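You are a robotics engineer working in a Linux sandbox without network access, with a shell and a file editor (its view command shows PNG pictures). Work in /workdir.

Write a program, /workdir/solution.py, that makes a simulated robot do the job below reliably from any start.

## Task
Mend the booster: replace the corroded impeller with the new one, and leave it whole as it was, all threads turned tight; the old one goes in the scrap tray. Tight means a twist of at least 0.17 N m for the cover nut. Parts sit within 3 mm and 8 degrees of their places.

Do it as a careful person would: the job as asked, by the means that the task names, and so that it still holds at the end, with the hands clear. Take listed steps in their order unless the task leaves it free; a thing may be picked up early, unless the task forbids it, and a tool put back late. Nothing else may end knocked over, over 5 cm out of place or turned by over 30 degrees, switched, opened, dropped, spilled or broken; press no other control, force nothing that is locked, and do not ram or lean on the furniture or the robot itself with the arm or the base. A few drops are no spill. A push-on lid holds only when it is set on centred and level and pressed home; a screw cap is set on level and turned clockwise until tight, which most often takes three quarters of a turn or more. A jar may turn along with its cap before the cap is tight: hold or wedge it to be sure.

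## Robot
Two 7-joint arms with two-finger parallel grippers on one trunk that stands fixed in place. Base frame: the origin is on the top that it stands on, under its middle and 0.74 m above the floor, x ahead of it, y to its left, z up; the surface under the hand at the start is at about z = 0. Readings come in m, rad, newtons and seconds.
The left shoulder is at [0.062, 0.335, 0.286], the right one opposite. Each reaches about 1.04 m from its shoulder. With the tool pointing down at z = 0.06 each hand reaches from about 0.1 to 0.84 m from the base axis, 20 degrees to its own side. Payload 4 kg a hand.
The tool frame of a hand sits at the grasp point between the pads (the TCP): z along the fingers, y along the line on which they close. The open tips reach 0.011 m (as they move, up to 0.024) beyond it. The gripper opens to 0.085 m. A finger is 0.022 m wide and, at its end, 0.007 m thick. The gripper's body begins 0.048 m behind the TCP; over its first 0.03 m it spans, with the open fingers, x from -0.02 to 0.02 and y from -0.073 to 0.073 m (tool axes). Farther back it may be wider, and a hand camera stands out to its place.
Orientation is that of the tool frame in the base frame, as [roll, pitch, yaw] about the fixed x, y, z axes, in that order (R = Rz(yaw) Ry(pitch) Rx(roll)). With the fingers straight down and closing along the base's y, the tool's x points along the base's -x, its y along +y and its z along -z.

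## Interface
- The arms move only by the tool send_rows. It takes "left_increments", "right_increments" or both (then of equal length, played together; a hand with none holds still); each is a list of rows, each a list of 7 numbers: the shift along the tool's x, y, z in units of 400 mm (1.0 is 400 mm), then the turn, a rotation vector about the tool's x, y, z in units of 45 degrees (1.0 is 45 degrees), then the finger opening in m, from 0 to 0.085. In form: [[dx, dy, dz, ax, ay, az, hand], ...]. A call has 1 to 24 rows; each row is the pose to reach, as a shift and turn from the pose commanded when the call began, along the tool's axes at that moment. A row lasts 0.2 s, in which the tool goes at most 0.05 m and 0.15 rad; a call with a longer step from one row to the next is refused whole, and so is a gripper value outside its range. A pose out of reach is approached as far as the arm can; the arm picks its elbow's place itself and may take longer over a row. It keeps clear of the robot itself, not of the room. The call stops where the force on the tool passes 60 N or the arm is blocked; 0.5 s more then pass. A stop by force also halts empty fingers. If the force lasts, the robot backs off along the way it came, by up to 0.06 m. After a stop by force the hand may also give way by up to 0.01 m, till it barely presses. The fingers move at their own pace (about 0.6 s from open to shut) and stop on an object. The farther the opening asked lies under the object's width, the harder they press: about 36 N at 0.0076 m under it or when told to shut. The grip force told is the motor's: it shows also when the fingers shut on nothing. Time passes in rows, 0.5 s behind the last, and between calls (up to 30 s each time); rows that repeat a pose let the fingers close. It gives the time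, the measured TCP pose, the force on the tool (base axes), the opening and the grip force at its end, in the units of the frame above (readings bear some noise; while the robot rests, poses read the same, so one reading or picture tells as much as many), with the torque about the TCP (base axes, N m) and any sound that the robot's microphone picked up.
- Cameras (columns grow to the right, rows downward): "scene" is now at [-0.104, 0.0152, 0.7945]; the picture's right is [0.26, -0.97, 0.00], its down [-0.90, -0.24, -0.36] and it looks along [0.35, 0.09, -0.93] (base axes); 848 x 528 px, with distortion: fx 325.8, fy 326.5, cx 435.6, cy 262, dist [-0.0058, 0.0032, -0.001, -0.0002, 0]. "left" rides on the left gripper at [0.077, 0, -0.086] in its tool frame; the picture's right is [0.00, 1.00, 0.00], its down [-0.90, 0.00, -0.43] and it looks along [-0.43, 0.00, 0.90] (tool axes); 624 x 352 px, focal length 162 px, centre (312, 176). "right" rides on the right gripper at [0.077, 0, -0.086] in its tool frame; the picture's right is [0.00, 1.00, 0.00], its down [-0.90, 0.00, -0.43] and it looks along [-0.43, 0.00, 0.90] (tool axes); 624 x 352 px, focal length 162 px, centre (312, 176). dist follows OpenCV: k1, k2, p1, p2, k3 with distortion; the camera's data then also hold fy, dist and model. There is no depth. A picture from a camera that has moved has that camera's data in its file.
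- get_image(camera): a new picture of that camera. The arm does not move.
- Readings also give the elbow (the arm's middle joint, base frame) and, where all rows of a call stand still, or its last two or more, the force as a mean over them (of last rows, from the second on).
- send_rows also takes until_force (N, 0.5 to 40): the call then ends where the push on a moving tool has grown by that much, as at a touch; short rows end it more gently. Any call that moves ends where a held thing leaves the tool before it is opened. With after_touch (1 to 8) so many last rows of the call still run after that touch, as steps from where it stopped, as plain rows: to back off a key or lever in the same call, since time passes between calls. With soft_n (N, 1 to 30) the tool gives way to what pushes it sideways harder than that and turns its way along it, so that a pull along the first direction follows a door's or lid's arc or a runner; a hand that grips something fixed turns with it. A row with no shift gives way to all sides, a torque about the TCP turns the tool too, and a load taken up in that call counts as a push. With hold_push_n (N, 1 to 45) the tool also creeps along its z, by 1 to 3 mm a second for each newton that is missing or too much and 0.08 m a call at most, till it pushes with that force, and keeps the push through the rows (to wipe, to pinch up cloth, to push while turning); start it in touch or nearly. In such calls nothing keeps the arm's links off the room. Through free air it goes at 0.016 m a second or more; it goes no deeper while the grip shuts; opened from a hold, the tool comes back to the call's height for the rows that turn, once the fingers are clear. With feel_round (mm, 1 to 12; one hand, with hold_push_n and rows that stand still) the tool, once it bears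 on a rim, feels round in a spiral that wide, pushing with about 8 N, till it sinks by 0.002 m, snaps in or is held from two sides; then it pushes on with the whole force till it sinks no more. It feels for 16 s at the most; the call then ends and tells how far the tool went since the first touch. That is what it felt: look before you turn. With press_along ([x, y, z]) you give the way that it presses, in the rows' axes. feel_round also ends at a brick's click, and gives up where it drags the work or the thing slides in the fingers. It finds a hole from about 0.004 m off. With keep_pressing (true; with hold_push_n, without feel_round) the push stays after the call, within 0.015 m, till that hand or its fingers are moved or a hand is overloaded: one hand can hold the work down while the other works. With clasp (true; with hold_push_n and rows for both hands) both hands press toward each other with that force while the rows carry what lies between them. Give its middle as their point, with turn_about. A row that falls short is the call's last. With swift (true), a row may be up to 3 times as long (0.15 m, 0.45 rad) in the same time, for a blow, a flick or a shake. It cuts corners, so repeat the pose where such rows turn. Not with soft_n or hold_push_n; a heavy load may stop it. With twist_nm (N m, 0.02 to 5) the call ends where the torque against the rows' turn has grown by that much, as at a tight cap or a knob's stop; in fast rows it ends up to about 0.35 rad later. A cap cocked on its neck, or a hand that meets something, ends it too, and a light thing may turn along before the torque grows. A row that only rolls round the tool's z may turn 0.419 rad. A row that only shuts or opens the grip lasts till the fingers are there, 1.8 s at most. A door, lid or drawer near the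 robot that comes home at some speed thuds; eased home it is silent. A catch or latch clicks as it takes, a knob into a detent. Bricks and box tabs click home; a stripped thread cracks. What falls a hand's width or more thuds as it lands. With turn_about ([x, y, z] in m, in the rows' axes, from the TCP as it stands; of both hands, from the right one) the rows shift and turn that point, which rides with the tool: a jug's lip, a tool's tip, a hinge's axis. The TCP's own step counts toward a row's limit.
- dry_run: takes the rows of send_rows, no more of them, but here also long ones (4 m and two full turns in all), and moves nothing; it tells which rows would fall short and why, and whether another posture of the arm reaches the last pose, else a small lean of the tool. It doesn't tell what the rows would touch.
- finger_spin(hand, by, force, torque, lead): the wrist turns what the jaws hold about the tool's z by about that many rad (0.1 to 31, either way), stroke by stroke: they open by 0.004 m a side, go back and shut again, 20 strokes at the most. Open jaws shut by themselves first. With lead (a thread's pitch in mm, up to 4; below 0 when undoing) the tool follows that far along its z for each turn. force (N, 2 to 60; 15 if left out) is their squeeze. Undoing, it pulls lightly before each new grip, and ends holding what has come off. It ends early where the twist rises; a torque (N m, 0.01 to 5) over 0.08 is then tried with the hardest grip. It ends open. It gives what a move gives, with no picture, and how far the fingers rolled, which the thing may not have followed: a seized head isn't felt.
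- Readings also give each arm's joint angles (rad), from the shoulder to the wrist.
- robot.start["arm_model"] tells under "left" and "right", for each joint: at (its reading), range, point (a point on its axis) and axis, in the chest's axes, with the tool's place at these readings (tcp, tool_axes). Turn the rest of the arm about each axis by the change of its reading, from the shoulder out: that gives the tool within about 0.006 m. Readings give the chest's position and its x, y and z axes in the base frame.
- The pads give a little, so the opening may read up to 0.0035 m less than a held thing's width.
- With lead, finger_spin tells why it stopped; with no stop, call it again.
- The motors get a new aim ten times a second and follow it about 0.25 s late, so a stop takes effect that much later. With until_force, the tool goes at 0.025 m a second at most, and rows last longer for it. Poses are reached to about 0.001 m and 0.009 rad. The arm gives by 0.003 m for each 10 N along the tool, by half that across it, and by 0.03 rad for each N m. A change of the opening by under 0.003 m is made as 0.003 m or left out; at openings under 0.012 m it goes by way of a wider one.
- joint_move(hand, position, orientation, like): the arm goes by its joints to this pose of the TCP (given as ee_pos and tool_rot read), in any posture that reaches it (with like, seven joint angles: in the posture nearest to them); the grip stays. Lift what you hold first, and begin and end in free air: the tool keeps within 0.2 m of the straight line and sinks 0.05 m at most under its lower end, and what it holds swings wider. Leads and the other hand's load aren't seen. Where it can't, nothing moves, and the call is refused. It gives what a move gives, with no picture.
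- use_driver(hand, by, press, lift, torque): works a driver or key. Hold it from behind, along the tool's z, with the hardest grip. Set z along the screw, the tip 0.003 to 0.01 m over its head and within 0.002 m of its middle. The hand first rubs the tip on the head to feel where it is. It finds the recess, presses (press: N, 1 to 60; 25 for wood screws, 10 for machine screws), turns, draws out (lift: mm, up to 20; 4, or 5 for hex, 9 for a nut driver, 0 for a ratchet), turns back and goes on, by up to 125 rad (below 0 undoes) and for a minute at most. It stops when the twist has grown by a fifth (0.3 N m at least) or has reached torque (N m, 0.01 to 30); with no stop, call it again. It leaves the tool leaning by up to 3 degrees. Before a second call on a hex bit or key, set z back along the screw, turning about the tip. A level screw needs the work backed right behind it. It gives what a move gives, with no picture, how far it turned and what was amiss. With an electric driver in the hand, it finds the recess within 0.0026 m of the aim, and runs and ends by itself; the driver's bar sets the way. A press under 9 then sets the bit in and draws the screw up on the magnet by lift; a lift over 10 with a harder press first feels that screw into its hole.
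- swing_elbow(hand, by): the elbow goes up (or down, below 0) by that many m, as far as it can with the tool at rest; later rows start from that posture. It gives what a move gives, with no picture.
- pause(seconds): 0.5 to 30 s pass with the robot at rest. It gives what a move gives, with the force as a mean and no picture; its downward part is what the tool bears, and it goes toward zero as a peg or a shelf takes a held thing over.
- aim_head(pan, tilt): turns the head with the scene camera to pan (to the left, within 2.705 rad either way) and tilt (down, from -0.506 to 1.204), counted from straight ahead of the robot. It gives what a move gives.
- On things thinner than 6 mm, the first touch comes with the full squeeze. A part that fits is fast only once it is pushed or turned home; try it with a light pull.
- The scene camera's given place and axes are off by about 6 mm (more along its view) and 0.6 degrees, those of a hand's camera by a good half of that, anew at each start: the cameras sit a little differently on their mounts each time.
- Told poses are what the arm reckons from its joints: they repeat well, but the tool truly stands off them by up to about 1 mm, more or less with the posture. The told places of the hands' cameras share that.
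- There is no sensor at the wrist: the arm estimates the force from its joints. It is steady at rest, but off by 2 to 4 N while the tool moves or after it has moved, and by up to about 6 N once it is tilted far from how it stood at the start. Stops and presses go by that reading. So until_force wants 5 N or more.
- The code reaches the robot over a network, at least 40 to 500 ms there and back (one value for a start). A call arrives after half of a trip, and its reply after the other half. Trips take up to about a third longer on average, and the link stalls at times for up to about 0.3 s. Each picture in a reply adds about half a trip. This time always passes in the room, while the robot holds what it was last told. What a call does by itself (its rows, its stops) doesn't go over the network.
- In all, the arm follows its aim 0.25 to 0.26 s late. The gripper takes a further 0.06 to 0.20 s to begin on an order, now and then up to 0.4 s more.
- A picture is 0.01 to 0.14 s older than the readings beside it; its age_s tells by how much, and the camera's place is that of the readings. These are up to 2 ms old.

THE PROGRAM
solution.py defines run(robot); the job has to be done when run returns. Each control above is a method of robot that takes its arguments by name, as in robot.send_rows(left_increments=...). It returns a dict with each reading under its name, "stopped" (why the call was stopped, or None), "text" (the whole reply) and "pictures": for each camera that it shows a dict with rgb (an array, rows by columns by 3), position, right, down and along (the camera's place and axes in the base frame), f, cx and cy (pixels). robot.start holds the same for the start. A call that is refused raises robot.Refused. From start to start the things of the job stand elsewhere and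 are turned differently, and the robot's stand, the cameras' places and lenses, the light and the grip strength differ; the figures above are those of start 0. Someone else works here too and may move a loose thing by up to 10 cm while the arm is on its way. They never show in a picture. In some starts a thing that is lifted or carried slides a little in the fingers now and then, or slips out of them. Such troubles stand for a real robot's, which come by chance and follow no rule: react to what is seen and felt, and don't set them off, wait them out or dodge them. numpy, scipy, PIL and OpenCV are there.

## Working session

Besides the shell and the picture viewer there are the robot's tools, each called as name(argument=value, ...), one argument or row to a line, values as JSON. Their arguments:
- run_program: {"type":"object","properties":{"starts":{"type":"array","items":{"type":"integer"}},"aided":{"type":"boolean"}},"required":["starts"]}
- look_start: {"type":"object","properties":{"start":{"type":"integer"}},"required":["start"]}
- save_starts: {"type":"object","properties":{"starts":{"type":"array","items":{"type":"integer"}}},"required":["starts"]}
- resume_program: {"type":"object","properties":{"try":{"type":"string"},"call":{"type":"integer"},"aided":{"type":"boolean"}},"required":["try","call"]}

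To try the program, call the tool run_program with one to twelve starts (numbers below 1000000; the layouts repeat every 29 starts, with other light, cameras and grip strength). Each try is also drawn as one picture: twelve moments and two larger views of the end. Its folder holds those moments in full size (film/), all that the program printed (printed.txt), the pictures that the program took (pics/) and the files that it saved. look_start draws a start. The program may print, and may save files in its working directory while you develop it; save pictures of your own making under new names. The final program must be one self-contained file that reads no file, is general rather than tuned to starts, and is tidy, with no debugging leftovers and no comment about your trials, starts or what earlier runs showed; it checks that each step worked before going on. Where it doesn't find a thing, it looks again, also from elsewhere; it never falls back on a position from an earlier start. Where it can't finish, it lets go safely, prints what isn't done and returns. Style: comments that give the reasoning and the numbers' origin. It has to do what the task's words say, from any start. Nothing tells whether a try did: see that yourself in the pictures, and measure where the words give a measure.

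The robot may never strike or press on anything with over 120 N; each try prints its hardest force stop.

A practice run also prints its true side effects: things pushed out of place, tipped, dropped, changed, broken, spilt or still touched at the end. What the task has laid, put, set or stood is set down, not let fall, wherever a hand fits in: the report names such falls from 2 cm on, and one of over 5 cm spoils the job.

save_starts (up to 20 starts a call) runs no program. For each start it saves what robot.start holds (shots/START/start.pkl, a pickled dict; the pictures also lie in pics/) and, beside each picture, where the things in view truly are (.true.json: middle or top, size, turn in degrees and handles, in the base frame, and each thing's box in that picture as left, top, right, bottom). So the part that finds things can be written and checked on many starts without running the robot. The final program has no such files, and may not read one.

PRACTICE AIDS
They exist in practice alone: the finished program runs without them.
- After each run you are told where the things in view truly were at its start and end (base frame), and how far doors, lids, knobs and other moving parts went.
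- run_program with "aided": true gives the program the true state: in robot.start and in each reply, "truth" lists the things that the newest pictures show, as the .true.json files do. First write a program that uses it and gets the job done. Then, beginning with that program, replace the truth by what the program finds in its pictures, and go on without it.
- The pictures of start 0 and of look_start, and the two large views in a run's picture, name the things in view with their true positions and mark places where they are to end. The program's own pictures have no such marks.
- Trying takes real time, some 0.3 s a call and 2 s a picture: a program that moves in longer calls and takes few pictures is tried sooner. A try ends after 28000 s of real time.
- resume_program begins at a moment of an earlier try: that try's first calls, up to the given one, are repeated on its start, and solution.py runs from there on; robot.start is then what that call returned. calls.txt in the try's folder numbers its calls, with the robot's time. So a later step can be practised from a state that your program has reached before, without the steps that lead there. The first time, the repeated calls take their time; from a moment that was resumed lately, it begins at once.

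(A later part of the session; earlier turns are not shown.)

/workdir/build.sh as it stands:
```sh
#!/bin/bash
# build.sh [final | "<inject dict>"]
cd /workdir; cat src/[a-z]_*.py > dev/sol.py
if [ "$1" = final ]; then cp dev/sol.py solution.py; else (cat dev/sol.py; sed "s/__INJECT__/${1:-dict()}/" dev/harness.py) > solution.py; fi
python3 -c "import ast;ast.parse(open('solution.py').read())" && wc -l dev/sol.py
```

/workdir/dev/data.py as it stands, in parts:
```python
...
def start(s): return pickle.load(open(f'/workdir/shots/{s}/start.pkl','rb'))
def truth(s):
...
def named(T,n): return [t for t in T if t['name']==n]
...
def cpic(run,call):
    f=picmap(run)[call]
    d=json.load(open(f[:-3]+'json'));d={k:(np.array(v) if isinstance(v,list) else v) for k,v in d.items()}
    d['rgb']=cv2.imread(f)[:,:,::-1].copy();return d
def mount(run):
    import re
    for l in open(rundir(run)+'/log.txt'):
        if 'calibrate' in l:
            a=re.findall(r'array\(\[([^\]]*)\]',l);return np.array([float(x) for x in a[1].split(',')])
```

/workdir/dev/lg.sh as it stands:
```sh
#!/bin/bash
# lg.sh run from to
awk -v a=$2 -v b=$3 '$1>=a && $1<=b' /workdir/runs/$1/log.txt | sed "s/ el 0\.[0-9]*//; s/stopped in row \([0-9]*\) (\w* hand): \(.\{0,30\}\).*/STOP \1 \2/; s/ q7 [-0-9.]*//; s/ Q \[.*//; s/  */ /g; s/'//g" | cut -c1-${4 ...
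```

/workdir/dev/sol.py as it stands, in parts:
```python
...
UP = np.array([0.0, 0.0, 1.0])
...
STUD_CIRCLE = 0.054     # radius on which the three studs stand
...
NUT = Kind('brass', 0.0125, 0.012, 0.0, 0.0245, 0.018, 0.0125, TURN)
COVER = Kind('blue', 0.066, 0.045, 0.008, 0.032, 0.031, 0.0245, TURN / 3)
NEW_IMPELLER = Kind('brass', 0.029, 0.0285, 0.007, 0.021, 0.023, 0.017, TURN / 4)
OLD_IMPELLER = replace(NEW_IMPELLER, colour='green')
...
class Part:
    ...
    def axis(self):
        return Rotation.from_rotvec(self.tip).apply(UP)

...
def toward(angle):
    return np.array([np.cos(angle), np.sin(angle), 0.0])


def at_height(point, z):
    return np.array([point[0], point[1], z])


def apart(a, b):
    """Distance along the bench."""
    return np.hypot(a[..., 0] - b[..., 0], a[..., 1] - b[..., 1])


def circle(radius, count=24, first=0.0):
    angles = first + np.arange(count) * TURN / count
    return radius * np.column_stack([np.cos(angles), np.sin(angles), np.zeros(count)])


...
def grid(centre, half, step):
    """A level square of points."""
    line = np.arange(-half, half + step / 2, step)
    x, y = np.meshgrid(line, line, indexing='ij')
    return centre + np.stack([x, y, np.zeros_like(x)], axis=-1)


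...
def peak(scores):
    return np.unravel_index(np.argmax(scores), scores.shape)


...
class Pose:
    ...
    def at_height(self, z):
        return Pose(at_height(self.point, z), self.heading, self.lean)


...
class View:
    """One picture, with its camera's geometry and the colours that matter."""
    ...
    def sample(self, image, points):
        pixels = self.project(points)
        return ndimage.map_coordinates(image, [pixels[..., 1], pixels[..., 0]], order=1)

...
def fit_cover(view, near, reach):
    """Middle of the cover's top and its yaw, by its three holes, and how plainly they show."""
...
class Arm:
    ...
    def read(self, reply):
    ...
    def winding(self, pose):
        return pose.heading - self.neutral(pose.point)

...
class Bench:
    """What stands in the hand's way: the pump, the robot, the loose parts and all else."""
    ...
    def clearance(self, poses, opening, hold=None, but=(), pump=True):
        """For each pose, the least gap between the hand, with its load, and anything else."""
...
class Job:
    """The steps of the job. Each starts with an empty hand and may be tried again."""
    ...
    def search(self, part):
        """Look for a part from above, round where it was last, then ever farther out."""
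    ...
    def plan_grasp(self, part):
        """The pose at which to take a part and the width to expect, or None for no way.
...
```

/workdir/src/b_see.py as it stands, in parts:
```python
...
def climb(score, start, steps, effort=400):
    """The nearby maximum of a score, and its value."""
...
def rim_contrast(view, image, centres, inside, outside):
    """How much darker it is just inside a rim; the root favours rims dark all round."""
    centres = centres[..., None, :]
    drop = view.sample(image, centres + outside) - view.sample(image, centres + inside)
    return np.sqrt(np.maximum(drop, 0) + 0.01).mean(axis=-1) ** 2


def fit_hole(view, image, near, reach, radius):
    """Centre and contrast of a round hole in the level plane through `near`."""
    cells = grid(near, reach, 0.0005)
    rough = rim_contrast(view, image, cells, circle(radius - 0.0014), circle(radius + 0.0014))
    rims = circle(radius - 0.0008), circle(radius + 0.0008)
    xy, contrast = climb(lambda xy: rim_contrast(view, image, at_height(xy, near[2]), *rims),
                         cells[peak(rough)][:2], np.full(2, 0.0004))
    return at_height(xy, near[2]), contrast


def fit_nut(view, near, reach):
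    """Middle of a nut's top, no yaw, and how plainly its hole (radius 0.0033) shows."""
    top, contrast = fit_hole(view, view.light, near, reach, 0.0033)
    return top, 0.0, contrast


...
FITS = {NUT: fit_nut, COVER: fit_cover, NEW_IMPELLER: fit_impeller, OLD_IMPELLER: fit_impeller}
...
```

```bash
cd /workdir; dev/lg.sh 018_start0 186 310 200 | grep -v ' pic ' | head -150
```

```text
 187 444.0 go r 10 [0.2108 0.1208 0.0788] h1.255 F [-0.3, -0.3, 0.8] Tz -0.17 w 0.0211 35.6 
 188 447.2 go r 13 [0.2109 0.1211 0.0399] h1.255 F [-0.6, 0.3, 1.7] Tz -0.11 w 0.0211 36.2 {until_force: 6} STOP 13 the force on the tool changed 
 189 448.2 go r 1 [0.2109 0.121 0.0398] h1.255 F [-0.7, 0.5, 1.3] Tz -0.11 w 0.0355 0.0 
 190 449.4 go r 3 [0.2108 0.121 0.0999] h1.255 F [-0.4, 0.3, -1.4] Tz -0.26 w 0.0355 0.1 
 190 449.4 < set_down True 
 192 451.2 go r 5 [0.2112 0.1215 0.1152] h1.255 F [0.2, -1.0, 0.2] Tz -0.08 w 0.0355 0.1 
 193 451.2 > spot_again <corroded impeller [0.211 0.1214 0.0155] 341.9> ..
 193 451.2 < spot_again True <corroded impeller [0.211 0.1239 0.0155] 341.9>TRUE d=[ 0. 2.9 -0.5] yaw -108.0 tilt 0
 193 451.2 > fit <new impeller [ 0.0637 -0.1038 0.0115] 0.0>
 193 451.2 > pick <new impeller [ 0.0637 -0.1038 0.0115] 0.0>
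 193 451.2 > plan_grasp <new impeller [ 0.0637 -0.1038 0.0115] 0.0>
 193 451.2 !! pick Astray the new impeller lies where the hand cannot get at it
 193 451.2 > back_off
 194 452.7 go r 1 [0.2112 0.1215 0.1151] h1.255 F [0.2, -1.0, 0.2] Tz -0.08 w 0.0496 0.1 
 194 452.7 > park
 195 457.6 go r 21 [ 0.4346 -0.3353 0.4261] h-0.018 F [-0.3, 0.5, 0.5] Tz -0.19 w 0.0496 0.1 
 196 458.9 go r 3 [ 0.3954 -0.428 0.4266] h-0.288 F [-1.3, 2.4, -0.9] Tz -0.18 w 0.0496 0.1 
 197 461.4 go r 0 [ 0.3955 -0.4286 0.4254] h-0.295 F [0.1, 1.2, -1.7] Tz -0.23 w 0.0496 0.1 {jm: 1}
 197 461.4 > retrieve <new impeller [ 0.0637 -0.1038 0.0115] 0.0>
 197 461.4 > search <new impeller [ 0.0637 -0.1038 0.0115] 0.0>
 199 465.6 go r 17 [ 0.163 -0.1036 0.3417] h1.155 F [-0.2, 0.6, 0.2] Tz -0.3 w 0.0851 0.1 
 202 468.0 go r 7 [ 0.1135 -0.1907 0.34 ] h1.233 F [0.2, 1.6, -0.2] Tz -0.2 w 0.0851 0.1 
 205 470.5 go r 8 [ 0.1131 -0.0171 0.3396] h1.421 F [0.0, -0.8, -0.5] Tz -0.2 w 0.0851 0.1 
 206 470.5 > best_spot <new impeller [ 0.0637 -0.1038 0.0115] 0.0> .. ..
 206 470.5 < best_spot [ 0.0597 -0.1038 0.0115] 
 206 470.5 > study <new impeller [ 0.0597 -0.1038 0.0115] 0.0>
 208 477.1 go r 21 [ 0.0428 -0.1147 0.3401] h-2.592 F [0.0, 1.1, -0.2] Tz -0.11 w 0.0851 0.1 
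 209 478.6 go r 4 [ 0.0439 -0.1138 0.1816] h-2.585 F [-0.8, 0.6, 0.4] Tz 0.05 w 0.0851 0.1 
 212 482.8 go r 16 [ 0.1038 -0.1535 0.2532] h2.297 F [-0.2, 1.4, 0.5] Tz -0.17 w 0.0851 0.0 
 215 487.8 go r 20 [ 0.0786 -0.0969 0.1811] h0.389 F [-0.2, 0.8, 0.3] Tz -0.16 w 0.0851 0.1 
 218 490.9 go r 11 [ 0.077 -0.1131 0.1823] h-0.503 F [-0.5, 0.7, -0.6] Tz -0.19 w 0.0851 0.1 
 219 490.9 fit_lie 4 <new impeller [ 0.0575 -0.1037 -0.0032] 28.4 axis [-0.01 0.07 -1. ]> 1.5s
 219 490.9 < study True <new impeller [ 0.0575 -0.1037 0.0122] 28.4 axis [-0.01 0.07 -1. ]>TRUE d=[0.5 0.3 0.2] yaw 173.0 tilt 0
 219 490.9 < search True 
 219 490.9 > plan_grasp <new impeller [ 0.0575 -0.1037 0.0122] 28.4 axis [-0.01 0.07 -1. ]>
 219 490.9 > park
 220 498.3 go r 21 [ 0.3956 -0.4277 0.4251] h-0.295 F [0.1, 0.5, -0.9] Tz -0.13 w 0.0851 0.1 
 221 501.7 go r 0 [ 0.3944 -0.4289 0.4253] h-0.297 F [-0.3, 1.3, -1.3] Tz -0.2 w 0.0851 0.1 {jm: 1}
 221 501.7 > search <new impeller [ 0.0575 -0.1037 0.0122] 28.4 axis [-0.01 0.07 -1. ]>
 223 506.8 go l 21 [ 0.224 -0.1406 0.4254] h-1.239 F [-0.4, -0.4, -1.4] Tz 0.0 w 0.0851 0.0 
 224 508.6 go l 6 [ 0.1072 -0.1901 0.3401] h-1.485 F [-0.3, 0.9, 0.2] Tz 0.09 w 0.0851 0.1 
 227 511.1 go l 8 [ 0.1084 -0.0167 0.3395] h-1.445 F [0.5, -1.0, 0.1] Tz 0.0 w 0.0851 0.0 
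 230 513.5 go l 7 [ 0.1582 -0.104 0.3398] h-1.353 F [-0.8, 0.0, -0.7] Tz 0.02 w 0.0851 0.1 
 231 513.5 > best_spot <new impeller [ 0.0575 -0.1037 0.0122] 28.4 axis [-0.01 0.07 -1. ]> .. ..
 231 513.5 < best_spot [ 0.0597 -0.1038 0.0115] 
 231 513.5 > study <new impeller [ 0.0597 -0.1038 0.0115] 28.4>
 233 520.4 go l 21 [ 0.046 -0.1109 0.2264] h0.524 F [-0.7, 0.1, 1.1] Tz 0.12 w 0.0851 0.0 
 234 521.6 go l 3 [ 0.0462 -0.1121 0.1124] h0.527 F [-0.2, 0.5, 0.4] Tz 0.06 w 0.0851 0.0 
 237 525.7 go l 16 [ 0.0723 -0.1192 0.1823] h-0.876 F [0.0, -0.2, -0.8] Tz -0.07 w 0.0851 0.0 
 240 530.0 go l 16 [ 0.047 -0.1184 0.1107] h-2.276 F [-0.9, -0.2, 0.3] Tz 0.04 w 0.0851 0.1 
 243 534.1 go l 15 [ 0.0391 -0.1026 0.1112] h3.109 F [0.3, -0.7, 0.5] Tz 0.1 w 0.0851 0.1 
 244 534.1 fit_lie 4 <new impeller [ 0.0566 -0.1046 -0.0053] 7.5 axis [-0.02 0.01 -1. ]> 0.9s
 244 534.1 < study True <new impeller [ 0.0566 -0.1046 0.0118] 7.5 axis [-0.02 0.01 -1. ]>TRUE d=[-0.4 -0.6 -0.2] yaw 173.0 tilt 0
 244 534.1 < search True 
 244 534.1 > plan_grasp <new impeller [ 0.0566 -0.1046 0.0118] 7.5 axis [-0.02 0.01 -1. ]>
 245 534.1 < plan_grasp (([ 0.05 -0.113 0.034] h-2.23 l-0.65),0.057) 
 246 539.3 go l 16 [ 0.0503 -0.114 0.0946] h-2.237 F [-0.8, 0.0, 1.8] Tz 0.05 w 0.0771 0.0 
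 246 539.3 > grip <new impeller [ 0.0566 -0.1046 0.0118] 7.5 axis [-0.02 0.01 -1. ]> ([ 0.05 -0.113 0.034] h-2.23 l-0.65) 0.057
 247 540.1 go l 1 [ 0.05 -0.1141 0.0649] h-2.227 F [-1.5, 0.1, 1.3] Tz 0.01 w 0.0771 0.0 
 248 540.9 go l 1 [ 0.0494 -0.1131 0.0649] h-2.239 F [-0.9, -0.3, 0.7] Tz 0.06 w 0.0771 0.2 
 249 541.7 go l 1 [ 0.0505 -0.1136 0.064 ] h-2.236 F [-1.5, 0.2, 0.3] Tz 0.04 w 0.0771 0.1 
 250 544.0 go l 8 [ 0.0507 -0.1135 0.0347] h-2.239 F [-1.9, 0.9, 0.9] Tz -0.02 w 0.0771 0.0 {until_force: 10}
 251 545.4 go l 1 [ 0.0505 -0.1134 0.0346] h-2.238 F [-1.7, 0.7, 1.5] Tz 0.06 w 0.0211 35.6 
 251 545.4 !! grip Astray the new impeller is not between the fingers
 251 545.4 > back_off
 252 546.8 go l 1 [ 0.0505 -0.1134 0.0346] h-2.238 F [-1.3, 0.6, 1.2] Tz 0.04 w 0.0349 0.1 
 252 546.8 > park
 253 549.9 go l 21 [ 0.0501 -0.0892 0.342 ] h-2.237 F [-1.6, 1.5, 1.6] Tz -0.05 w 0.0349 0.2 
 254 556.3 go l 0 [0.3919 0.4354 0.4256] h0.297 F [-0.5, -0.4, 0.5] Tz 0.07 w 0.0349 0.1 {jm: 1}
 254 556.3 > retrieve <new impeller [ 0.0566 -0.1046 0.0118] 7.5 axis [-0.02 0.01 -1. ]>
 254 556.3 > park
 255 557.3 go l 2 [0.3917 0.435 0.4256] h0.295 F [-0.7, -0.6, 0.3] Tz 0.05 w 0.0349 0.1 
 256 558.5 go l 0 [0.3917 0.435 0.4256] h0.295 F [-0.7, -0.5, 0.7] Tz 0.03 w 0.0349 0.1 {jm: 1}
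 256 558.5 > search <new impeller [ 0.0566 -0.1046 0.0118] 7.5 axis [-0.02 0.01 -1. ]>
 258 563.4 go r 17 [ 0.157 -0.1043 0.3404] h1.188 F [-0.1, 0.2, 1.1] Tz -0.11 w 0.0851 0.0 
 261 565.8 go r 7 [ 0.1059 -0.1914 0.3403] h1.278 F [0.8, 0.8, -0.8] Tz -0.14 w 0.0851 0.1 
 264 568.3 go r 8 [ 0.1074 -0.0178 0.3392] h1.435 F [-0.9, -0.3, -0.2] Tz -0.18 w 0.0851 0.0 
 265 568.3 > best_spot <new impeller [ 0.0566 -0.1046 0.0118] 7.5 axis [-0.02 0.01 -1. ]> .. ..
 265 568.3 < best_spot [ 0.0597 -0.1038 0.0115] 
 265 568.3 > study <new impeller [ 0.0597 -0.1038 0.0115] 7.5>
 267 575.4 go r 21 [ 0.0428 -0.1144 0.3396] h-2.587 F [-0.6, 0.2, 1.0] Tz 0.1 w 0.0851 0.1 
 268 576.8 go r 4 [ 0.0419 -0.115 0.1813] h-2.589 F [-0.1, 0.1, 0.4] Tz -0.09 w 0.0851 0.0 
 271 581.0 go r 16 [ 0.1035 -0.153 0.2529] h2.299 F [-1.5, -0.2, 0.2] Tz -0.21 w 0.0851 0.1 
 274 586.1 go r 20 [ 0.0794 -0.0965 0.182 ] h0.391 F [-0.3, 0.2, 1.1] Tz -0.11 w 0.0851 0.0 
 277 589.4 go r 11 [ 0.0775 -0.1135 0.1811] h-0.508 F [-0.1, 1.1, -0.5] Tz -0.1 w 0.0851 0.0 
 278 589.4 fit_lie 4 <new impeller [ 0.0584 -0.1044 -0.0032] 45.0 axis [ 0.06 0.04 -1. ]> 1.4s
 278 589.4 < study True <new impeller [ 0.0584 -0.1044 0.0122] 45.0 axis [ 0.06 0.04 -1. ]>TRUE d=[1.4 0.6 0.2] yaw 173.0 tilt 0
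 278 589.4 < search True 
 278 589.4 > plan_grasp <new impeller [ 0.0584 -0.1044 0.0122] 45.0 axis [ 0.06 0.04 -1. ]>
 278 589.4 > park
 279 595.9 go r 21 [ 0.3943 -0.4283 0.4271] h-0.293 F [0.0, 2.0, -0.2] Tz -0.2 w 0.0851 0.0 
 280 598.4 go r 0 [ 0.3956 -0.4286 0.4254] h-0.291 F [-1.7, 0.8, -0.1] Tz -0.13 w 0.0851 0.1 {jm: 1}
 280 598.4 > search <new impeller [ 0.0584 -0.1044 0.0122] 45.0 axis [ 0.06 0.04 -1. ]>
 282 603.4 go l 21 [ 0.2247 -0.1408 0.427 ] h-1.241 F [0.6, 0.0, 0.0] Tz 0.1 w 0.0851 0.2 
 283 605.2 go l 6 [ 0.1077 -0.1909 0.3404] h-1.480 F [-0.1, -0.8, 0.4] Tz -0.01 w 0.0851 0.0 
 286 607.7 go l 8 [ 0.1086 -0.0172 0.3395] h-1.438 F [-0.6, -0.7, -0.2] Tz 0.08 w 0.0851 0.2 
 289 610.1 go l 7 [ 0.1586 -0.1054 0.3405] h-1.358 F [-1.0, 0.1, -0.6] Tz 0.09 w 0.0851 0.0 
 290 610.1 > best_spot <new impeller [ 0.0584 -0.1044 0.0122] 45.0 axis [ 0.06 0.04 -1. ]> .. ..
 290 610.1 < best_spot [ 0.0557 -0.1038 0.0115] 
 290 610.1 > study <new impeller [ 0.0557 -0.1038 0.0115] 45.0>
 292 616.2 go l 21 [ 0.0737 -0.0938 0.1807] h0.515 F [0.3, 0.0, 0.7] Tz 0.09 w 0.0851 0.0 
 295 620.2 go l 15 [ 0.0685 -0.1189 0.1815] h-0.880 F [-1.6, 0.1, 0.5] Tz 0.03 w 0.0851 0.1 
 298 624.5 go l 16 [ 0.0419 -0.119 0.1118] h-2.290 F [-0.6, -1.0, 0.7] Tz 0.07 w 0.0851 0.0 
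 301 628.5 go l 15 [ 0.0359 -0.1028 0.1114] h3.105 F [0.0, 0.1, -0.1] Tz 0.01 w 0.0851 0.0 
 302 628.5 fit_lie 4 <new impeller [ 0.0577 -0.1054 0.0108] 17.8 axis [ 0.03 -0.01 1. ]> 1.2s
 302 628.5 < study True <new impeller [ 0.0577 -0.1054 0.0123] 17.8 axis [ 0.03 -0.01 1. ]>TRUE d=[ 0.7 -0.4 0.3] yaw 173.0 tilt 0
 302 628.5 < search True 
 302 628.5 > plan_grasp <new impeller [ 0.0577 -0.1054 0.0123] 17.8 axis [ 0.03 -0.01 1. ]>
 303 628.5 < plan_grasp (([ 0.058 -0.105 0.036] h-2.74 l0.00),0.021) 
 304 632.5 go l 8 [ 0.0572 -0.1055 0.0966] h-2.745 F [-0.6, -1.0, -0.1] Tz -0.11 w 0.0406 0.1 
 304 632.5 > grip <new impeller [ 0.0577 -0.1054 0.0123] 17.8 axis [ 0.03 -0.01 1. ]> ([ 0.058 -0.105 0.036] h-2.74 l0.00) 0.021
 305 633.4 go l 1 [ 0.0588 -0.1054 0.066 ] h-2.745 F [-1.0, 0.6, 1.0] Tz 0.05 w 0.0406 0.0 
 306 634.2 go l 1 [ 0.0575 -0.1053 0.0668] h-2.745 F [0.4, -0.5, -0.2] Tz -0.01 w 0.0406 0.1 
 307 636.4 go l 8 [ 0.0578 -0.1059 0.0356] h-2.745 F [-0.3, -0.1, 0.7] Tz -0.04 w 0.0406 0.0 {until_force: 10}
 308 637.6 go l 1 [ 0.0579 -0.106 0.0356] h-2.745 F [-0.2, -0.1, 0.9] Tz -0.04 w 0.0 23.8 
 308 637.6 !! grip Astray the new impeller is not between the fingers
 308 637.6 > back_off
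 309 638.6 go l 1 [ 0.0579 -0.106 0.0356] h-2.745 F [-0.1, -0.1, 0.6] Tz -0.04 w 0.0141 0.1 
 309 638.6 > park
 310 643.5 go l 21 [0.3814 0.1153 0.4279] h-1.157 F [-0.1, 0.0, 0.4] Tz 0.01 w 0.0141 0.0 
```

View /workdir/runs/018_start0/film.png

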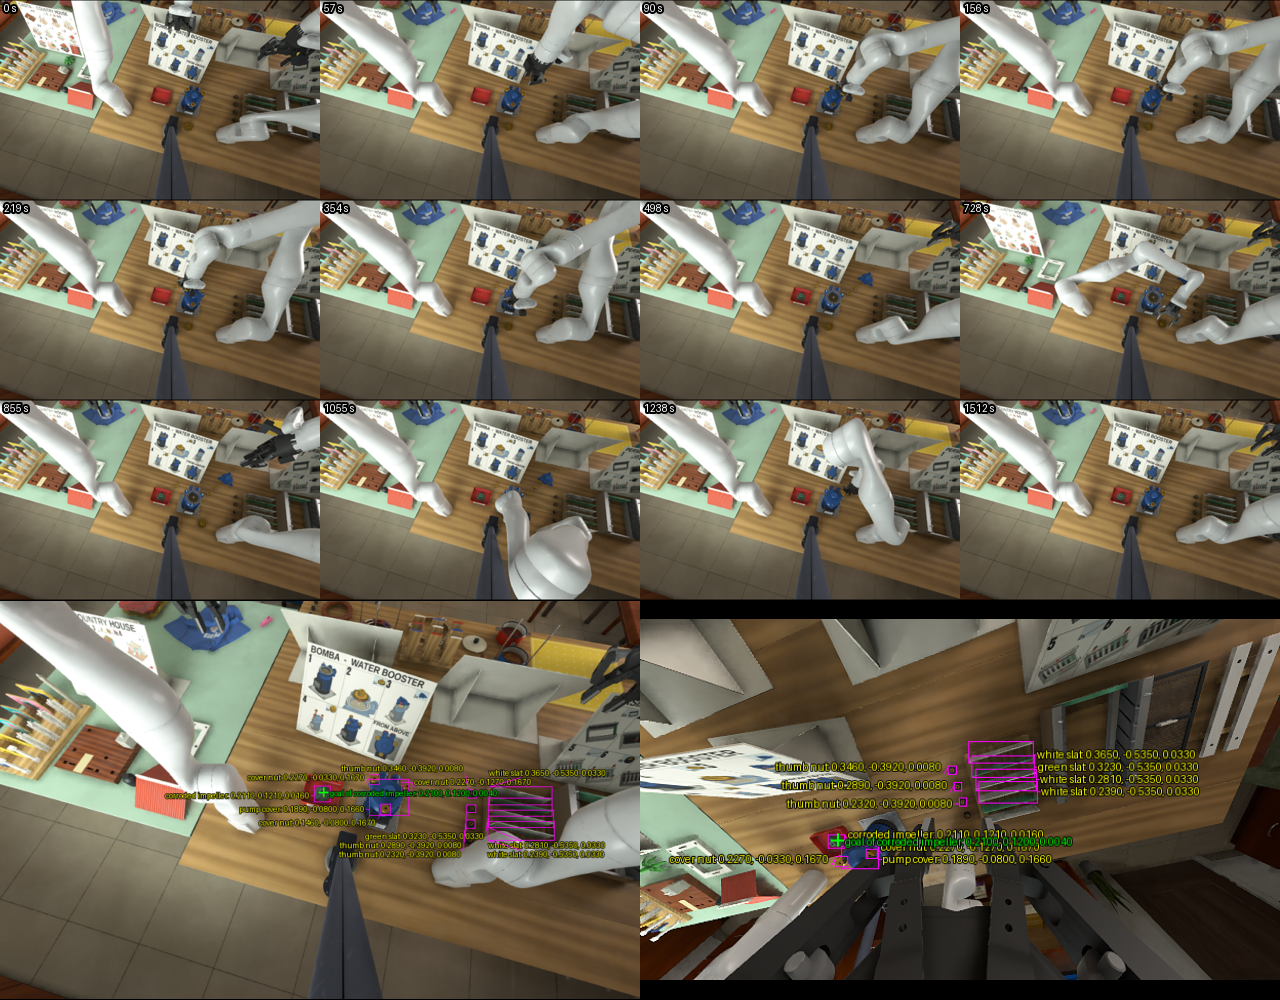

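```bash
cd /workdir && dev/lg.sh 018_start0 310 600 170 | grep -E 'study |< study|fit_lie|!!|< plan_grasp|< best_spot|retrieve|put_aside|measure|w 0.0(0|2|5).* 3[0-9]\.[0-9] $' | grep -v '> study' | head -70
```

```text
 312 647.9 > retrieve <new impeller [ 0.0577 -0.1054 0.0123] 17.8 axis [ 0.03 -0.01 1. ]>
 323 658.8 < best_spot [ 0.0997 -0.1838 0.0115] 
 336 677.2 fit_lie 4 <new impeller [ 0.0978 -0.1882 0.0145] 32.2 axis [-0.05 -0.05 1. ]> 1.0s
 336 677.2 < study True <new impeller [ 0.0978 -0.1882 0.0145] 32.2 axis [-0.05 -0.05 1. ]>TRUE d=[ 0.8 -0.2 2.5] yaw -174.0 tilt 0
 349 697.5 < best_spot [ 0.0997 -0.1878 0.0115] 
 362 719.0 fit_lie 3 <new impeller [ 0.098 -0.1888 -0.0058] 45.9 axis [ 0.04 0.04 -1. ]> 0.6s
 362 719.0 < study True <new impeller [ 0.098 -0.1888 0.012 ] 45.9 axis [ 0.04 0.04 -1. ]>TRUE d=[ 1. -0.8 0. ] yaw -174.0 tilt 0
 363 719.0 < plan_grasp (([ 0.111 -0.193 0.032] h-3.45 l0.90),0.057) 
 369 729.1 go l 1 [ 0.1114 -0.193 0.0319] h2.829 F [0.1, -3.0, 0.9] Tz -0.35 w 0.0218 35.7 
 369 729.1 !! grip Astray the new impeller is not between the fingers
 373 742.1 > retrieve <new impeller [ 0.098 -0.1888 0.012 ] 45.9 axis [ 0.04 0.04 -1. ]>
 384 753.5 < best_spot [ 0.0997 -0.1878 0.0115] 
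 397 772.9 fit_lie 4 <new impeller [ 0.0984 -0.1876 -0.0003] 29.4 axis [ 0. 0.12 -0.99]> 0.8s
 397 772.9 < study True <new impeller [ 0.0984 -0.1876 0.0127] 29.4 axis [ 0. 0.12 -0.99]>TRUE d=[0.4 1.4 0.7] yaw -174.0 tilt 0
 399 772.9 < plan_grasp (([ 0.114 -0.193 0.03 ] h2.86 l1.05),0.057) 
 404 787.2 go r 1 [ 0.1145 -0.1928 0.0297] h2.867 F [-0.2, -2.9, 2.0] Tz -0.31 w 0.0218 36.2 
 404 787.2 !! grip Astray the new impeller is not between the fingers
 408 799.0 > retrieve <new impeller [ 0.0984 -0.1876 0.0127] 29.4 axis [ 0. 0.12 -0.99]>
 417 808.5 < best_spot [ 0.0997 -0.1878 0.0115] 
 430 828.1 fit_lie 4 <new impeller [ 0.0984 -0.1872 0.0002] 25.5 axis [-0.01 0.09 -1. ]> 0.7s
 430 828.1 < study True <new impeller [ 0.0984 -0.1872 0.0124] 25.5 axis [-0.01 0.09 -1. ]>TRUE d=[0.4 0.8 0.4] yaw -173.0 tilt 0
 432 828.1 < plan_grasp (([ 0.111 -0.194 0.032] h2.68 l0.90),0.057) 
 438 847.6 go r 1 [ 0.1108 -0.1943 0.0326] h2.679 F [-0.6, -1.9, 1.8] Tz -0.2 w 0.0218 36.0 
 438 847.6 !! grip Astray the new impeller is not between the fingers
 442 865.8 > retrieve <new impeller [ 0.0984 -0.1872 0.0124] 25.5 axis [-0.01 0.09 -1. ]>
 451 876.0 < best_spot [ 0.0997 -0.1878 0.0115] 
 464 895.1 fit_lie 4 <new impeller [ 0.0985 -0.1866 -0.0003] 45.0 axis [ 0. 0.11 -0.99]> 0.7s
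 464 895.1 < study True <new impeller [ 0.0985 -0.1866 0.0126] 45.0 axis [ 0. 0.11 -0.99]>TRUE d=[0.5 1.4 0.6] yaw -174.0 tilt 0
 466 895.1 < plan_grasp (([ 0.114 -0.192 0.03 ] h2.85 l1.05),0.057) 
 471 909.5 go r 1 [ 0.1142 -0.1917 0.0298] h2.852 F [-0.2, -1.1, 1.3] Tz -0.27 w 0.0218 35.4 
 471 909.5 !! grip Astray the new impeller is not between the fingers
 475 922.2 > retrieve <new impeller [ 0.0985 -0.1866 0.0126] 45.0 axis [ 0. 0.11 -0.99]>
 484 932.3 < best_spot [ 0.0997 -0.1878 0.0115] 
 497 951.7 fit_lie 4 <new impeller [ 0.0983 -0.1876 0.0166] 16.5 axis [-0.03 -0.08 1. ]> 0.8s
 497 951.7 < study True <new impeller [ 0.0983 -0.1876 0.0166] 16.5 axis [-0.03 -0.08 1. ]>TRUE d=[ 0.3 -0.6 4.6] yaw -173.0 tilt 0
 510 973.9 < best_spot [ 0.0997 -0.1878 0.0115] 
 523 995.8 fit_lie 3 <new impeller [ 0.098 -0.1877 -0.0063] 45.4 axis [ 0.02 0.02 -1. ]> 0.6s
 523 995.8 < study True <new impeller [ 0.098 -0.1877 0.0118] 45.4 axis [ 0.02 0.02 -1. ]>TRUE d=[-0. -0.7 -0.2] yaw -173.0 tilt 0
 525 995.8 < plan_grasp (([ 0.089 -0.186 0.036] h-3.30 l-0.50),0.057) 
 531 1005.7 go l 1 [ 0.0885 -0.1869 0.036 ] h2.987 F [-1.3, 1.1, 0.5] Tz -0.01 w 0.0221 35.5 
 531 1005.7 !! grip Astray the new impeller is not between the fingers
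 535 1016.0 > retrieve <new impeller [ 0.098 -0.1877 0.0118] 45.4 axis [ 0.02 0.02 -1. ]>
 546 1027.5 < best_spot [ 0.0997 -0.1878 0.0115] 
 559 1046.6 fit_lie 4 <new impeller [ 0.0981 -0.1886 0.0151] 59.6 axis [-0.01 -0.07 1. ]> 0.8s
 559 1046.6 < study True <new impeller [ 0.0981 -0.1886 0.0151] 59.6 axis [-0.01 -0.07 1. ]>TRUE d=[ 1.1 -0.6 3.1] yaw -173.0 tilt 0
 560 1046.6 < plan_grasp (([ 0.097 -0.18 0.04 ] h1.67 l-0.50),0.021) 
 567 1059.7 go r 1 [ 0.0968 -0.1803 0.0403] h1.665 F [-0.2, 0.0, 0.2] Tz -0.05 w 0.0211 35.4 
 567 1059.7 > put_aside
 569 1064.8 go r 21 [0.2321 0.0661 0.2355] h2.160 F [-1.2, -0.1, -3.4] Tz -0.04 w 0.0211 36.2 
 570 1068.4 go r 15 [0.3525 0.1867 0.0769] h2.444 F [-0.5, 1.3, -1.2] Tz -0.18 w 0.0211 35.7 
 574 1073.8 < plan_grasp (([0.361 0.181 0.036] h2.36 l0.00),0.021) 
 576 1076.5 measure new impeller c=1.06 d [ 1.53 -2.41] dyaw 36.4 <new impeller [0.3598 0.1812 0.0115] 140.5> TRUE d=[-0.2 0.2 -0.5] yaw -129.0 tilt 0
 579 1081.2 go r 1 [0.3598 0.1812 0.0355] h2.356 F [-0.3, -0.2, 0.8] Tz 0.03 w 0.0218 35.2 
 580 1081.2 measure new impeller c=1.42 d [-0.14 0.14] dyaw 2.6 <new impeller [0.3597 0.1813 0.0115] 143.1> TRUE d=[-0.3 0.3 -0.5] yaw -129.0 tilt 0
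 581 1086.2 go r 21 [ 0.2104 -0.0591 0.2259] h1.499 F [-0.2, 1.6, -1.6] Tz -0.18 w 0.0218 36.4 
 582 1087.4 go r 3 [ 0.1996 -0.0797 0.2275] h1.431 F [0.1, 0.3, -1.3] Tz -0.23 w 0.0218 35.3 
 583 1087.4 measure new impeller c=1.29 d [-0.18 -0.13] dyaw -0.5 <new impeller [ 0.1995 -0.0798 0.2035] 89.6> TRUE d=[-0.5 0.2 -0.5] yaw 178.0 tilt 0
 584 1088.7 go r 2 [ 0.1998 -0.081 0.1978] h1.422 F [-0.4, 0.9, -1.3] Tz -0.22 w 0.0218 35.8 
 585 1089.5 go r 1 [ 0.1993 -0.0791 0.1982] h1.431 F [-0.4, 1.7, -1.5] Tz -0.22 w 0.0218 35.4 
 586 1090.3 go r 1 [ 0.1995 -0.0802 0.1977] h1.431 F [0.9, 1.1, -1.3] Tz -0.16 w 0.0218 35.7 
 590 1095.0 < plan_grasp (([ 0.481 -0.318 0.043] h0.72 l0.00),0.032) 
 592 1099.7 measure cover c=0.31 d [-3.21 -2.77] dyaw -0.1 <cover [ 0.4795 -0.3195 0.0155] 221.3> TRUE d=[-0.5 -0. -0.5] yaw -169.0 tilt 0
 596 1104.8 measure cover c=0.43 d [0.54 0.45] dyaw -0.1 <cover [ 0.4802 -0.3192 0.0155] 221.3> TRUE d=[ 0.2 0.3 -0.5] yaw -169.0 tilt 0
 599 1112.5 measure cover c=0.28 d [-0.25 0.56] dyaw -0.2 <cover [ 0.199 -0.0802 0.2158] 299.6> TRUE d=[-0.7 0.8 -0.2] yaw -90.0 tilt 0
```

```bash
cd /workdir && dev/lg.sh 018_start15 236 420 170 | grep -E '< study|fit_lie|!!|< plan_grasp|< best_spot|retrieve|put_aside|measure|set_down' | head -70
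```

```text
 237 511.2 < plan_grasp (([ 0.36 -0.001 0.031] h1.31 l0.00),0.025) 
 239 514.6 measure first nut c=0.74 d [-0.07 2.28] dyaw 91.5 <first nut [ 0.3598 -0.0012 0.009 ] 0.0> TRUE d=[-0.2 -1.2 0. ] yaw -21.0 tilt 0
 245 521.1 measure first nut c=1.29 d [-0. 0.3] dyaw 0.0 <first nut [ 0.3595 -0.0009 0.009 ] 0.0> TRUE d=[-0.5 -0.9 -0. ] yaw -21.0 tilt 1
 246 523.9 !! start_nut Astray the first nut slipped out of the hand
 249 533.2 > retrieve <first nut [ 0.35 -0.0106 0.009 ] 0.0>
 258 541.5 < best_spot [ 0.4399 -0.1488 0.009 ] 
 270 561.0 fit_lie 4 <first nut [ 0.4398 -0.1497 0.009 ] 11.8 axis [0.12 0.32 0.94]> 1.0s
 270 561.0 < study True <first nut [ 0.4398 -0.1497 0.0126] 11.8 axis [0.12 0.32 0.94]>TRUE d=[-0.2 -0.7 3.6] yaw 123.0 tilt 180
 271 561.0 < plan_grasp (([ 0.44 -0.152 0.034] h-1.66 l-0.20),0.025) 
 275 568.5 > put_aside
 275 568.5 > set_down .. .. ..
 280 577.4 < set_down True 
 281 577.4 < plan_grasp (([ 0.342 -0.104 0.031] h-0.79 l-0.20),0.025) 
 283 579.5 measure first nut c=1.15 d [-0.33 0.73] dyaw -66.6 <first nut [ 0.339 -0.1005 0.009 ] 0.0> TRUE d=[ 0. -0.5 0. ] yaw -179.0 tilt 180
 288 585.6 > put_aside
 288 585.6 > set_down .. .. ..
 293 592.8 < set_down True 
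 294 592.8 < plan_grasp (([ 0.342 -0.103 0.031] h-0.79 l-0.20),0.025) 
 296 594.5 measure first nut c=1.15 d [-0.12 0.81] dyaw -4.7 <first nut [ 0.3398 -0.1007 0.009 ] 0.0> no truth
 302 600.4 measure first nut c=1.53 d [0.08 0.06] dyaw 0.0 <first nut [ 0.34 -0.1005 0.009 ] 0.0> TRUE d=[ 0. -0.5 -0. ] yaw -175.0 tilt 180
 303 604.6 !! start_nut Astray the first nut slipped out of the hand
 306 613.2 > retrieve <first nut [ 0.3129 -0.1059 0.009 ] 0.0>
 315 621.7 < best_spot [ 0.3119 -0.1048 0.009 ] 
 328 642.9 fit_lie 4 <first nut [ 0.3136 -0.1032 0.0088] 10.5 axis [0.09 0.06 0.99]> 0.8s
 328 642.9 < study True <first nut [ 0.3136 -0.1032 0.0103] 10.5 axis [0.09 0.06 0.99]>TRUE d=[-0.4 -1.2 1.3] yaw -137.0 tilt 180
 329 642.9 < plan_grasp (([ 0.319 -0.099 0.031] h0.64 l-0.35),0.025) 
 336 655.7 > put_aside
 336 655.7 > set_down .. .. ..
 338 658.1 !! set_down Astray the first nut slipped out of the hand
 341 665.1 > retrieve <first nut [ 0.322 -0.0959 0.009 ] 10.5 axis [0.09 0.06 0.99]>
 350 672.9 < best_spot [ 0.3039 -0.0968 0.009 ] 
 363 693.0 fit_lie 4 <first nut [ 0.306 -0.098 0.0101] 14.8 axis [0.09 0.03 1. ]> 0.7s
 363 693.0 < study True <first nut [ 0.306 -0.098 0.0101] 14.8 axis [0.09 0.03 1. ]>TRUE d=[-0. -1. 1.1] yaw -136.0 tilt 0
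 364 693.0 < plan_grasp (([ 0.312 -0.096 0.031] h0.33 l-0.35),0.025) 
 370 703.8 > put_aside
 370 703.8 > set_down .. .. ..
 376 715.1 < set_down True 
 377 715.1 < plan_grasp (([ 0.343 -0.103 0.031] h-0.79 l-0.20),0.025) 
 379 716.9 measure first nut c=1.11 d [ 1.43 -0.92] dyaw 44.2 <first nut [ 0.3408 -0.1001 0.009 ] -0.0> TRUE d=[-0.2 -0.1 0. ] yaw 165.0 tilt 0
 382 721.2 > put_aside
 382 721.2 > set_down .. .. ..
 387 728.5 < set_down True 
 388 728.5 < plan_grasp (([ 0.342 -0.104 0.031] h-0.79 l-0.20),0.025) 
 390 730.2 measure first nut c=1.16 d [ 1.45 -0.96] dyaw -4.5 <first nut [ 0.3397 -0.1008 0.009 ] -0.0> TRUE d=[-0.3 -0.8 0. ] yaw 169.0 tilt 0
 396 736.2 measure first nut c=1.48 d [-0.06 -0.05] dyaw 0.0 <first nut [ 0.3397 -0.1009 0.009 ] -0.0> TRUE d=[-0.3 -0.9 -0. ] yaw 169.0 tilt 0
 399 745.9 measure first nut c=1.10 d [1.89 0.45] dyaw 135.7 <first nut [ 0.2285 -0.1269 0.2169] 360.0> TRUE d=[ 1.5 0.1 -0.1] yaw 34.0 tilt 11
 399 745.9 !! see_in_hand Trouble the first nut slid in the fingers
 399 745.9 > put_aside
 399 745.9 > set_down .. .. ..
 405 757.6 < set_down True 
 406 757.6 < plan_grasp (([ 0.36 -0.001 0.031] h1.31 l0.00),0.025) 
 408 759.6 measure first nut c=0.77 d [-0.1 1.7] dyaw -133.0 <first nut [0.3595 0.0028 0.009 ] 0.0> TRUE d=[-0.5 -0.2 0. ] yaw -58.0 tilt 0
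 412 764.6 measure first nut c=1.25 d [0. 0.03] dyaw 0.0 <first nut [0.3596 0.0028 0.009 ] 0.0> TRUE d=[-0.4 -0.2 0. ] yaw -58.0 tilt 1
 415 771.1 measure first nut c=1.56 d [ 0.22 -0.02] dyaw -104.8 <first nut [ 0.2267 -0.127 0.2166] 0.0> TRUE d=[-0.3 -1. -0.4] yaw 47.0 tilt 1
```

```bash
cd /workdir && cat > dev/fake.py <<'EOF'
import sys;sys.path.insert(0,'/workdir/dev')
from data import *;from sol import *
class R:
    class Refused(Exception): pass
    def __init__(s,n): s.start=start(n)
    def dry_run(s,**k): return {'text':''}
def job(n):
    j=Job(R(n));T=truth(n);c=np.mean([t['centre'] for t in named(T,'cover nut')],axis=0);j.axis=at_height(c,0)
    nuts=[np.array(t['centre']) for t in named(T,'cover nut')]
    cy=named(T,'pump cover')[0]['yaw'];j.pipes=np.radians(cy+90)
    j.worker=j.arm=min(j.arms,key=lambda a:apart(a.shoulder,j.axis))
    j.bench=Bench(j.axis,j.pipes,[a.shoulder for a in j.arms],j.parts)
    j.bench.gap=np.ones((141,141,40));j.bench.floor_gap=np.ones((141,141))
    j.tray.centre=np.array(named(T,'scrap tray')[0]['centre'])
    j.new.centre=np.array(named(T,'new impeller')[0]['centre'])
    j.route=lambda *a:[]
    return j
EOF
cat > dev/t11.py <<'EOF'
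from fake import *
np.set_printoptions(precision=3,suppress=True)
for n in range(29):
    try: j=job(n)
    except Exception as e: print(n,'-',e);continue
    p=j.plan_grasp(j.new)
    print(n,j.axis[:2],j.new.centre[:2],'d%.3f'%apart(j.new.centre,j.arm.shoulder),p and 'w%.2f l%.2f gap %.3f'%(j.arm.winding(p[0]),p[0].lean,j.bench.clearance([p[0]],0.041,but=[j.new])[0]))
EOF
cd dev; python3 t11.py
```

```text
0 [ 0.2  -0.08] [ 0.057 -0.104] d0.225 w1.50 l-0.50 gap 0.005
1 [ 0.25 -0.08] [ 0.167 -0.202] d0.164 w-0.86 l-0.50 gap 0.012
2 [ 0.25 -0.03] [ 0.309 -0.196] d0.284 w0.01 l0.00 gap 0.047
3 [ 0.25 -0.03] [ 0.269 -0.274] d0.220 w-0.02 l-0.20 gap 0.052
4 [ 0.25 -0.03] [ 0.245 -0.198] d0.228 w-0.12 l-0.20 gap 0.030
5 - list index out of range
6 - list index out of range
7 [ 0.25 -0.03] [ 0.298 -0.208] d0.267 w0.03 l0.00 gap 0.053
8 - list index out of range
9 - list index out of range
10 [ 0.25 -0.03] [ 0.432 -0.153] d0.417 w0.08 l0.00 gap 0.053
11 [ 0.25 -0.03] [ 0.391 -0.173] d0.368 w0.07 l0.00 gap 0.053
12 [ 0.25 -0.03] [ 0.122 -0.147] d0.198 w2.17 l0.35 gap 0.025
13 - list index out of range
14 - list index out of range
15 - list index out of range
16 [ 0.25 -0.08] [ 0.136 -0.012] d0.330 w0.74 l0.00 gap 0.006
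17 [ 0.25 -0.03] [ 0.09 -0.13] d0.206 w-0.13 l-0.20 gap 0.019
18 [ 0.25 -0.03] [ 0.209 -0.158] d0.230 w-1.36 l-0.50 gap 0.030
19 [ 0.25 -0.08] [ 0.123 -0.068] d0.269 w1.26 l0.00 gap 0.004
20 [ 0.25 -0.03] [ 0.127 -0.006] d0.336 w0.98 l0.00 gap 0.006
21 [0.25 0.57] [0.214 0.366] d0.162 w0.05 l-0.35 gap 0.051
22 [ 0.25 -0.03] [ 0.261 -0.188] d0.247 w-0.37 l-0.20 gap 0.030
23 [ 0.25 -0.03] [ 0.411 -0.147] d0.396 w0.03 l0.00 gap 0.049
24 [ 0.25 -0.03] [ 0.354 -0.148] d0.351 w0.49 l0.00 gap 0.027
25 [ 0.25 -0.03] [ 0.043 -0.1  ] d0.236 w-0.85 l-0.20 gap 0.004
26 [ 0.25 -0.03] [ 0.256 -0.169] d0.258 w-1.21 l-0.20 gap 0.031
27 - list index out of range
28 - list index out of range
```

```bash
cd /workdir && for r in 016 018; do grep -h "measure cover" runs/${r}_start*/log.txt | sed 's/.*c=\([0-9.]*\).*/\1/' | tr '\n' ' '; echo; done
cat > dev/t12.py <<'EOF'
import sys;sys.path.insert(0,'/workdir/dev')
from data import *;from sol import *
import re
tiles=[]
for d in sorted(glob.glob('/workdir/runs/016_start*')+glob.glob('/workdir/runs/018_start*')):
    run=os.path.basename(d);out=[]
    for l in open(d+'/log.txt'):
        m=re.search(r'^ *(\d+) .*measure cover.*<cover \[ *(\S+) +(\S+) +(\S+) *\] (\S+)>',l)
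        if not m: continue
        c=np.array([float(m.group(k)) for k in (2,3,4)]);v=View(cpic(run,int(m.group(1))),mount(run),0.05)
        top,yaw,con=fit_cover(v,c+UP*0.0155,0.004);out.append('%.2f'%con)
        if con<0.4 and len(tiles)<12:
            t=[]
            for e in circle(STUD_CIRCLE,3,yaw):
                g=grid(top-UP*0.023+e,0.012,0.0002);t.append(np.dstack([v.sample(v.picture['rgb'][...,k].astype(np.float32),g) for k in (2,1,0)]))
            tiles.append(np.vstack(t))
    print(run,out)
cv2.imwrite('/workdir/v/a.png',np.clip(np.hstack(tiles)*1.5,0,255).astype(np.uint8))
EOF
python3 dev/t12.py
```

```text
0.34 0.46 0.37 0.42 0.61 0.56 0.45 0.57 0.59 0.34 0.37 0.52 0.49 0.63 0.62 0.39 0.55 0.48 0.36 0.51 0.41 0.71 0.85 0.68 0.89 0.75 
0.31 0.43 0.28 0.47 0.65 0.55 
016_start0 []
016_start1 ['0.34', '0.46', '0.37']
016_start10 ['0.42', '0.61', '0.56']
016_start15 []
016_start16 []
016_start19 ['0.45', '0.57', '0.59']
016_start2 ['0.34', '0.37', '0.52']
016_start21 ['0.49', '0.63', '0.62']
016_start23 []
016_start25 ['0.39', '0.55', '0.48']
016_start6 ['0.36', '0.51', '0.41']
016_start9 ['0.71', '0.85', '0.68', '0.89', '0.75']
018_start0 ['0.31', '0.43', '0.28']
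018_start15 ['0.47', '0.65', '0.55']
```

View /workdir/v/a.png

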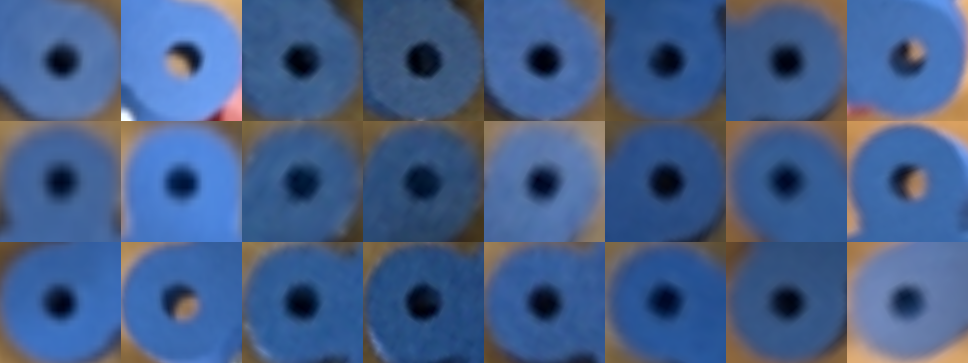

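```bash
cd /workdir && python3 - <<'EOF'
import re
p='src/b_see.py';s=open(p).read()
old=s[s.index("def fit_hole"):s.index("def fit_nut")]
new='''def fit_hole(view, image, near, reach, radius):
    """Centre and contrast of a round hole in the level plane through `near`."""
    def contrast(centres, gap):
        return rim_contrast(view, image, centres, circle(radius - gap), circle(radius + gap))

    # The edge is blurred over about 3 mm: a wide gap finds it, a narrow one places it.
    cells = grid(near, reach, 0.0005)
    rough = contrast(cells, 0.0016)
    xy, _ = climb(lambda xy: contrast(at_height(xy, near[2]), 0.0008),
                  cells[peak(rough)][:2], np.full(2, 0.0004))
    return at_height(xy, near[2]), rough.max()


'''
s=s.replace(old,new);open(p,'w').write(s)
EOF
./build.sh; cat > dev/t12.py <<'EOF'
import sys;sys.path.insert(0,'/workdir/dev')
from data import *;from sol import *
import re
res={};rng=np.random.default_rng(0)
for d in sorted(glob.glob('/workdir/runs/016_start*')+glob.glob('/workdir/runs/018_start*')):
    run=os.path.basename(d)
    for l in open(d+'/log.txt'):
        m=re.search(r'^ *(\d+) .*measure (\w+ ?\w*) c=.*<[a-z ]* \[ *(\S+) +(\S+) +(\S+) *\] (\S+)>',l)
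        if not m: continue
        n=m.group(2);kind=NUT if 'nut' in n else COVER if 'cover' in n else NEW_IMPELLER
        c=np.array([float(m.group(k)) for k in (3,4,5)])+UP*kind.height/2;v=View(cpic(run,int(m.group(1))),mount(run),0.05)
        top,yaw,con=FITS[kind](v,c,0.006);key=n.split()[-1] if kind is NUT else n
        f=FITS[kind](v,c+0.03*toward(rng.uniform(0,7)),0.006)[2]
        res.setdefault(key,[]).append((con,f,1e3*apart(top,c)))
for k,v in res.items():
    v=np.array(v);print(k,len(v),'true',np.round(np.sort(v[:,0])[[0,1,2,len(v)//2,-1]],2),'false',np.round(np.sort(v[:,1])[[len(v)//2,-3,-2,-1]],2),'shift',v[:,2].max().round(2))
EOF
python3 dev/t12.py
```

```text
1397 dev/sol.py
corroded impeller 10 true [1.03 1.17 1.35 1.54 1.89] false [0.55 0.57 0.58 0.66] shift 0.09
new impeller 41 true [0.53 0.97 1.07 1.53 2.39] false [0.28 0.58 0.6  0.72] shift 4.82
cover 32 true [0.48 0.57 0.58 0.9  1.23] false [0.   0.22 0.33 0.38] shift 0.09
nut 103 true [0.81 0.85 0.89 1.58 2.29] false [0.12 0.81 0.83 0.84] shift 0.17
```

```bash
cd /workdir && cat > dev/t12.py <<'EOF'
import sys;sys.path.insert(0,'/workdir/dev')
from data import *;from sol import *
import re
res={};rng=np.random.default_rng(0);tiles=[]
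for d in sorted(glob.glob('/workdir/runs/016_start*')+glob.glob('/workdir/runs/018_start*')):
    run=os.path.basename(d)
    for l in open(d+'/log.txt'):
        m=re.search(r'^ *(\d+) .*measure (\w+ ?\w*) c=.*<[a-z ]* \[ *(\S+) +(\S+) +(\S+) *\] (\S+)>',l)
        if not m: continue
        n=m.group(2);kind=NUT if 'nut' in n else COVER if 'cover' in n else NEW_IMPELLER if 'new' in n else OLD_IMPELLER
        c=np.array([float(m.group(k)) for k in (3,4,5)])+UP*kind.height/2;v=View(cpic(run,int(m.group(1))),mount(run),0.05)
        top,yaw,con=FITS[kind](v,c,0.006);key=n.split()[-1] if kind is NUT else n
        ft,_,f=FITS[kind](v,c+0.025*toward(rng.uniform(0,7)),0.006)
        ring=lambda t:v.sample(v.colours[kind.colour],t+circle(0.008)).mean()
        res.setdefault(key,[]).append((con,f,ring(top),ring(ft)*(f>0.35)))
        if apart(top,c)>0.002 or ring(top)<0.7:
            print(run,l[:150].strip(),ring(top))
            g=grid(c,0.024,0.0003);tiles.append(np.dstack([v.sample(v.picture['rgb'][...,k].astype(np.float32),g) for k in (2,1,0)]))
for k,v in res.items():
    v=np.array(v);print(k,len(v),'ring true',np.round(np.sort(v[:,2])[[0,1,2,len(v)//2,-1]],2),'false',np.round(np.sort(v[:,3])[[len(v)//2,-3,-2,-1]],2))
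cv2.imwrite('/workdir/v/a.png',np.clip(np.hstack(tiles[:8]),0,255).astype(np.uint8))
EOF
python3 dev/t12.py
```

```text
016_start25 181  448.4   measure new impeller c=0.40 d [-3.08 -1.02] dyaw 20.2 <new impeller [ 0.2466 -0.0307  0.2033] -70.1> TRUE d=[-3.4  0.3  0.3] yaw 87.0 ti 0.36845735610543
016_start25 211  492.0    measure cover c=0.55 d [-0.2   0.07] dyaw -0.0 <cover [ 0.5204 -0.0806  0.0155] 151.3> TRUE d=[ 0.   0.6 -0.5] yaw -119.0 tilt 0 0.6345257
018_start15 302  600.4    measure first nut c=1.53 d [0.08 0.06] dyaw 0.0 <first nut [ 0.34   -0.1005  0.009 ] 0.0> TRUE d=[ 0.  -0.5 -0. ] yaw -175.0 tilt 180 0.6272381427321655
corroded impeller 10 ring true [0.99 1.   1.   1.   1.  ] false [0.53 0.58 0.59 0.61]
new impeller 41 ring true [0.37 0.89 1.   1.   1.  ] false [0.   0.54 0.8  0.83]
cover 32 ring true [0.63 0.82 0.84 1.   1.  ] false [0. 0. 0. 1.]
nut 103 ring true [0.63 0.87 0.88 1.   1.  ] false [0.   0.36 0.38 0.42]
```

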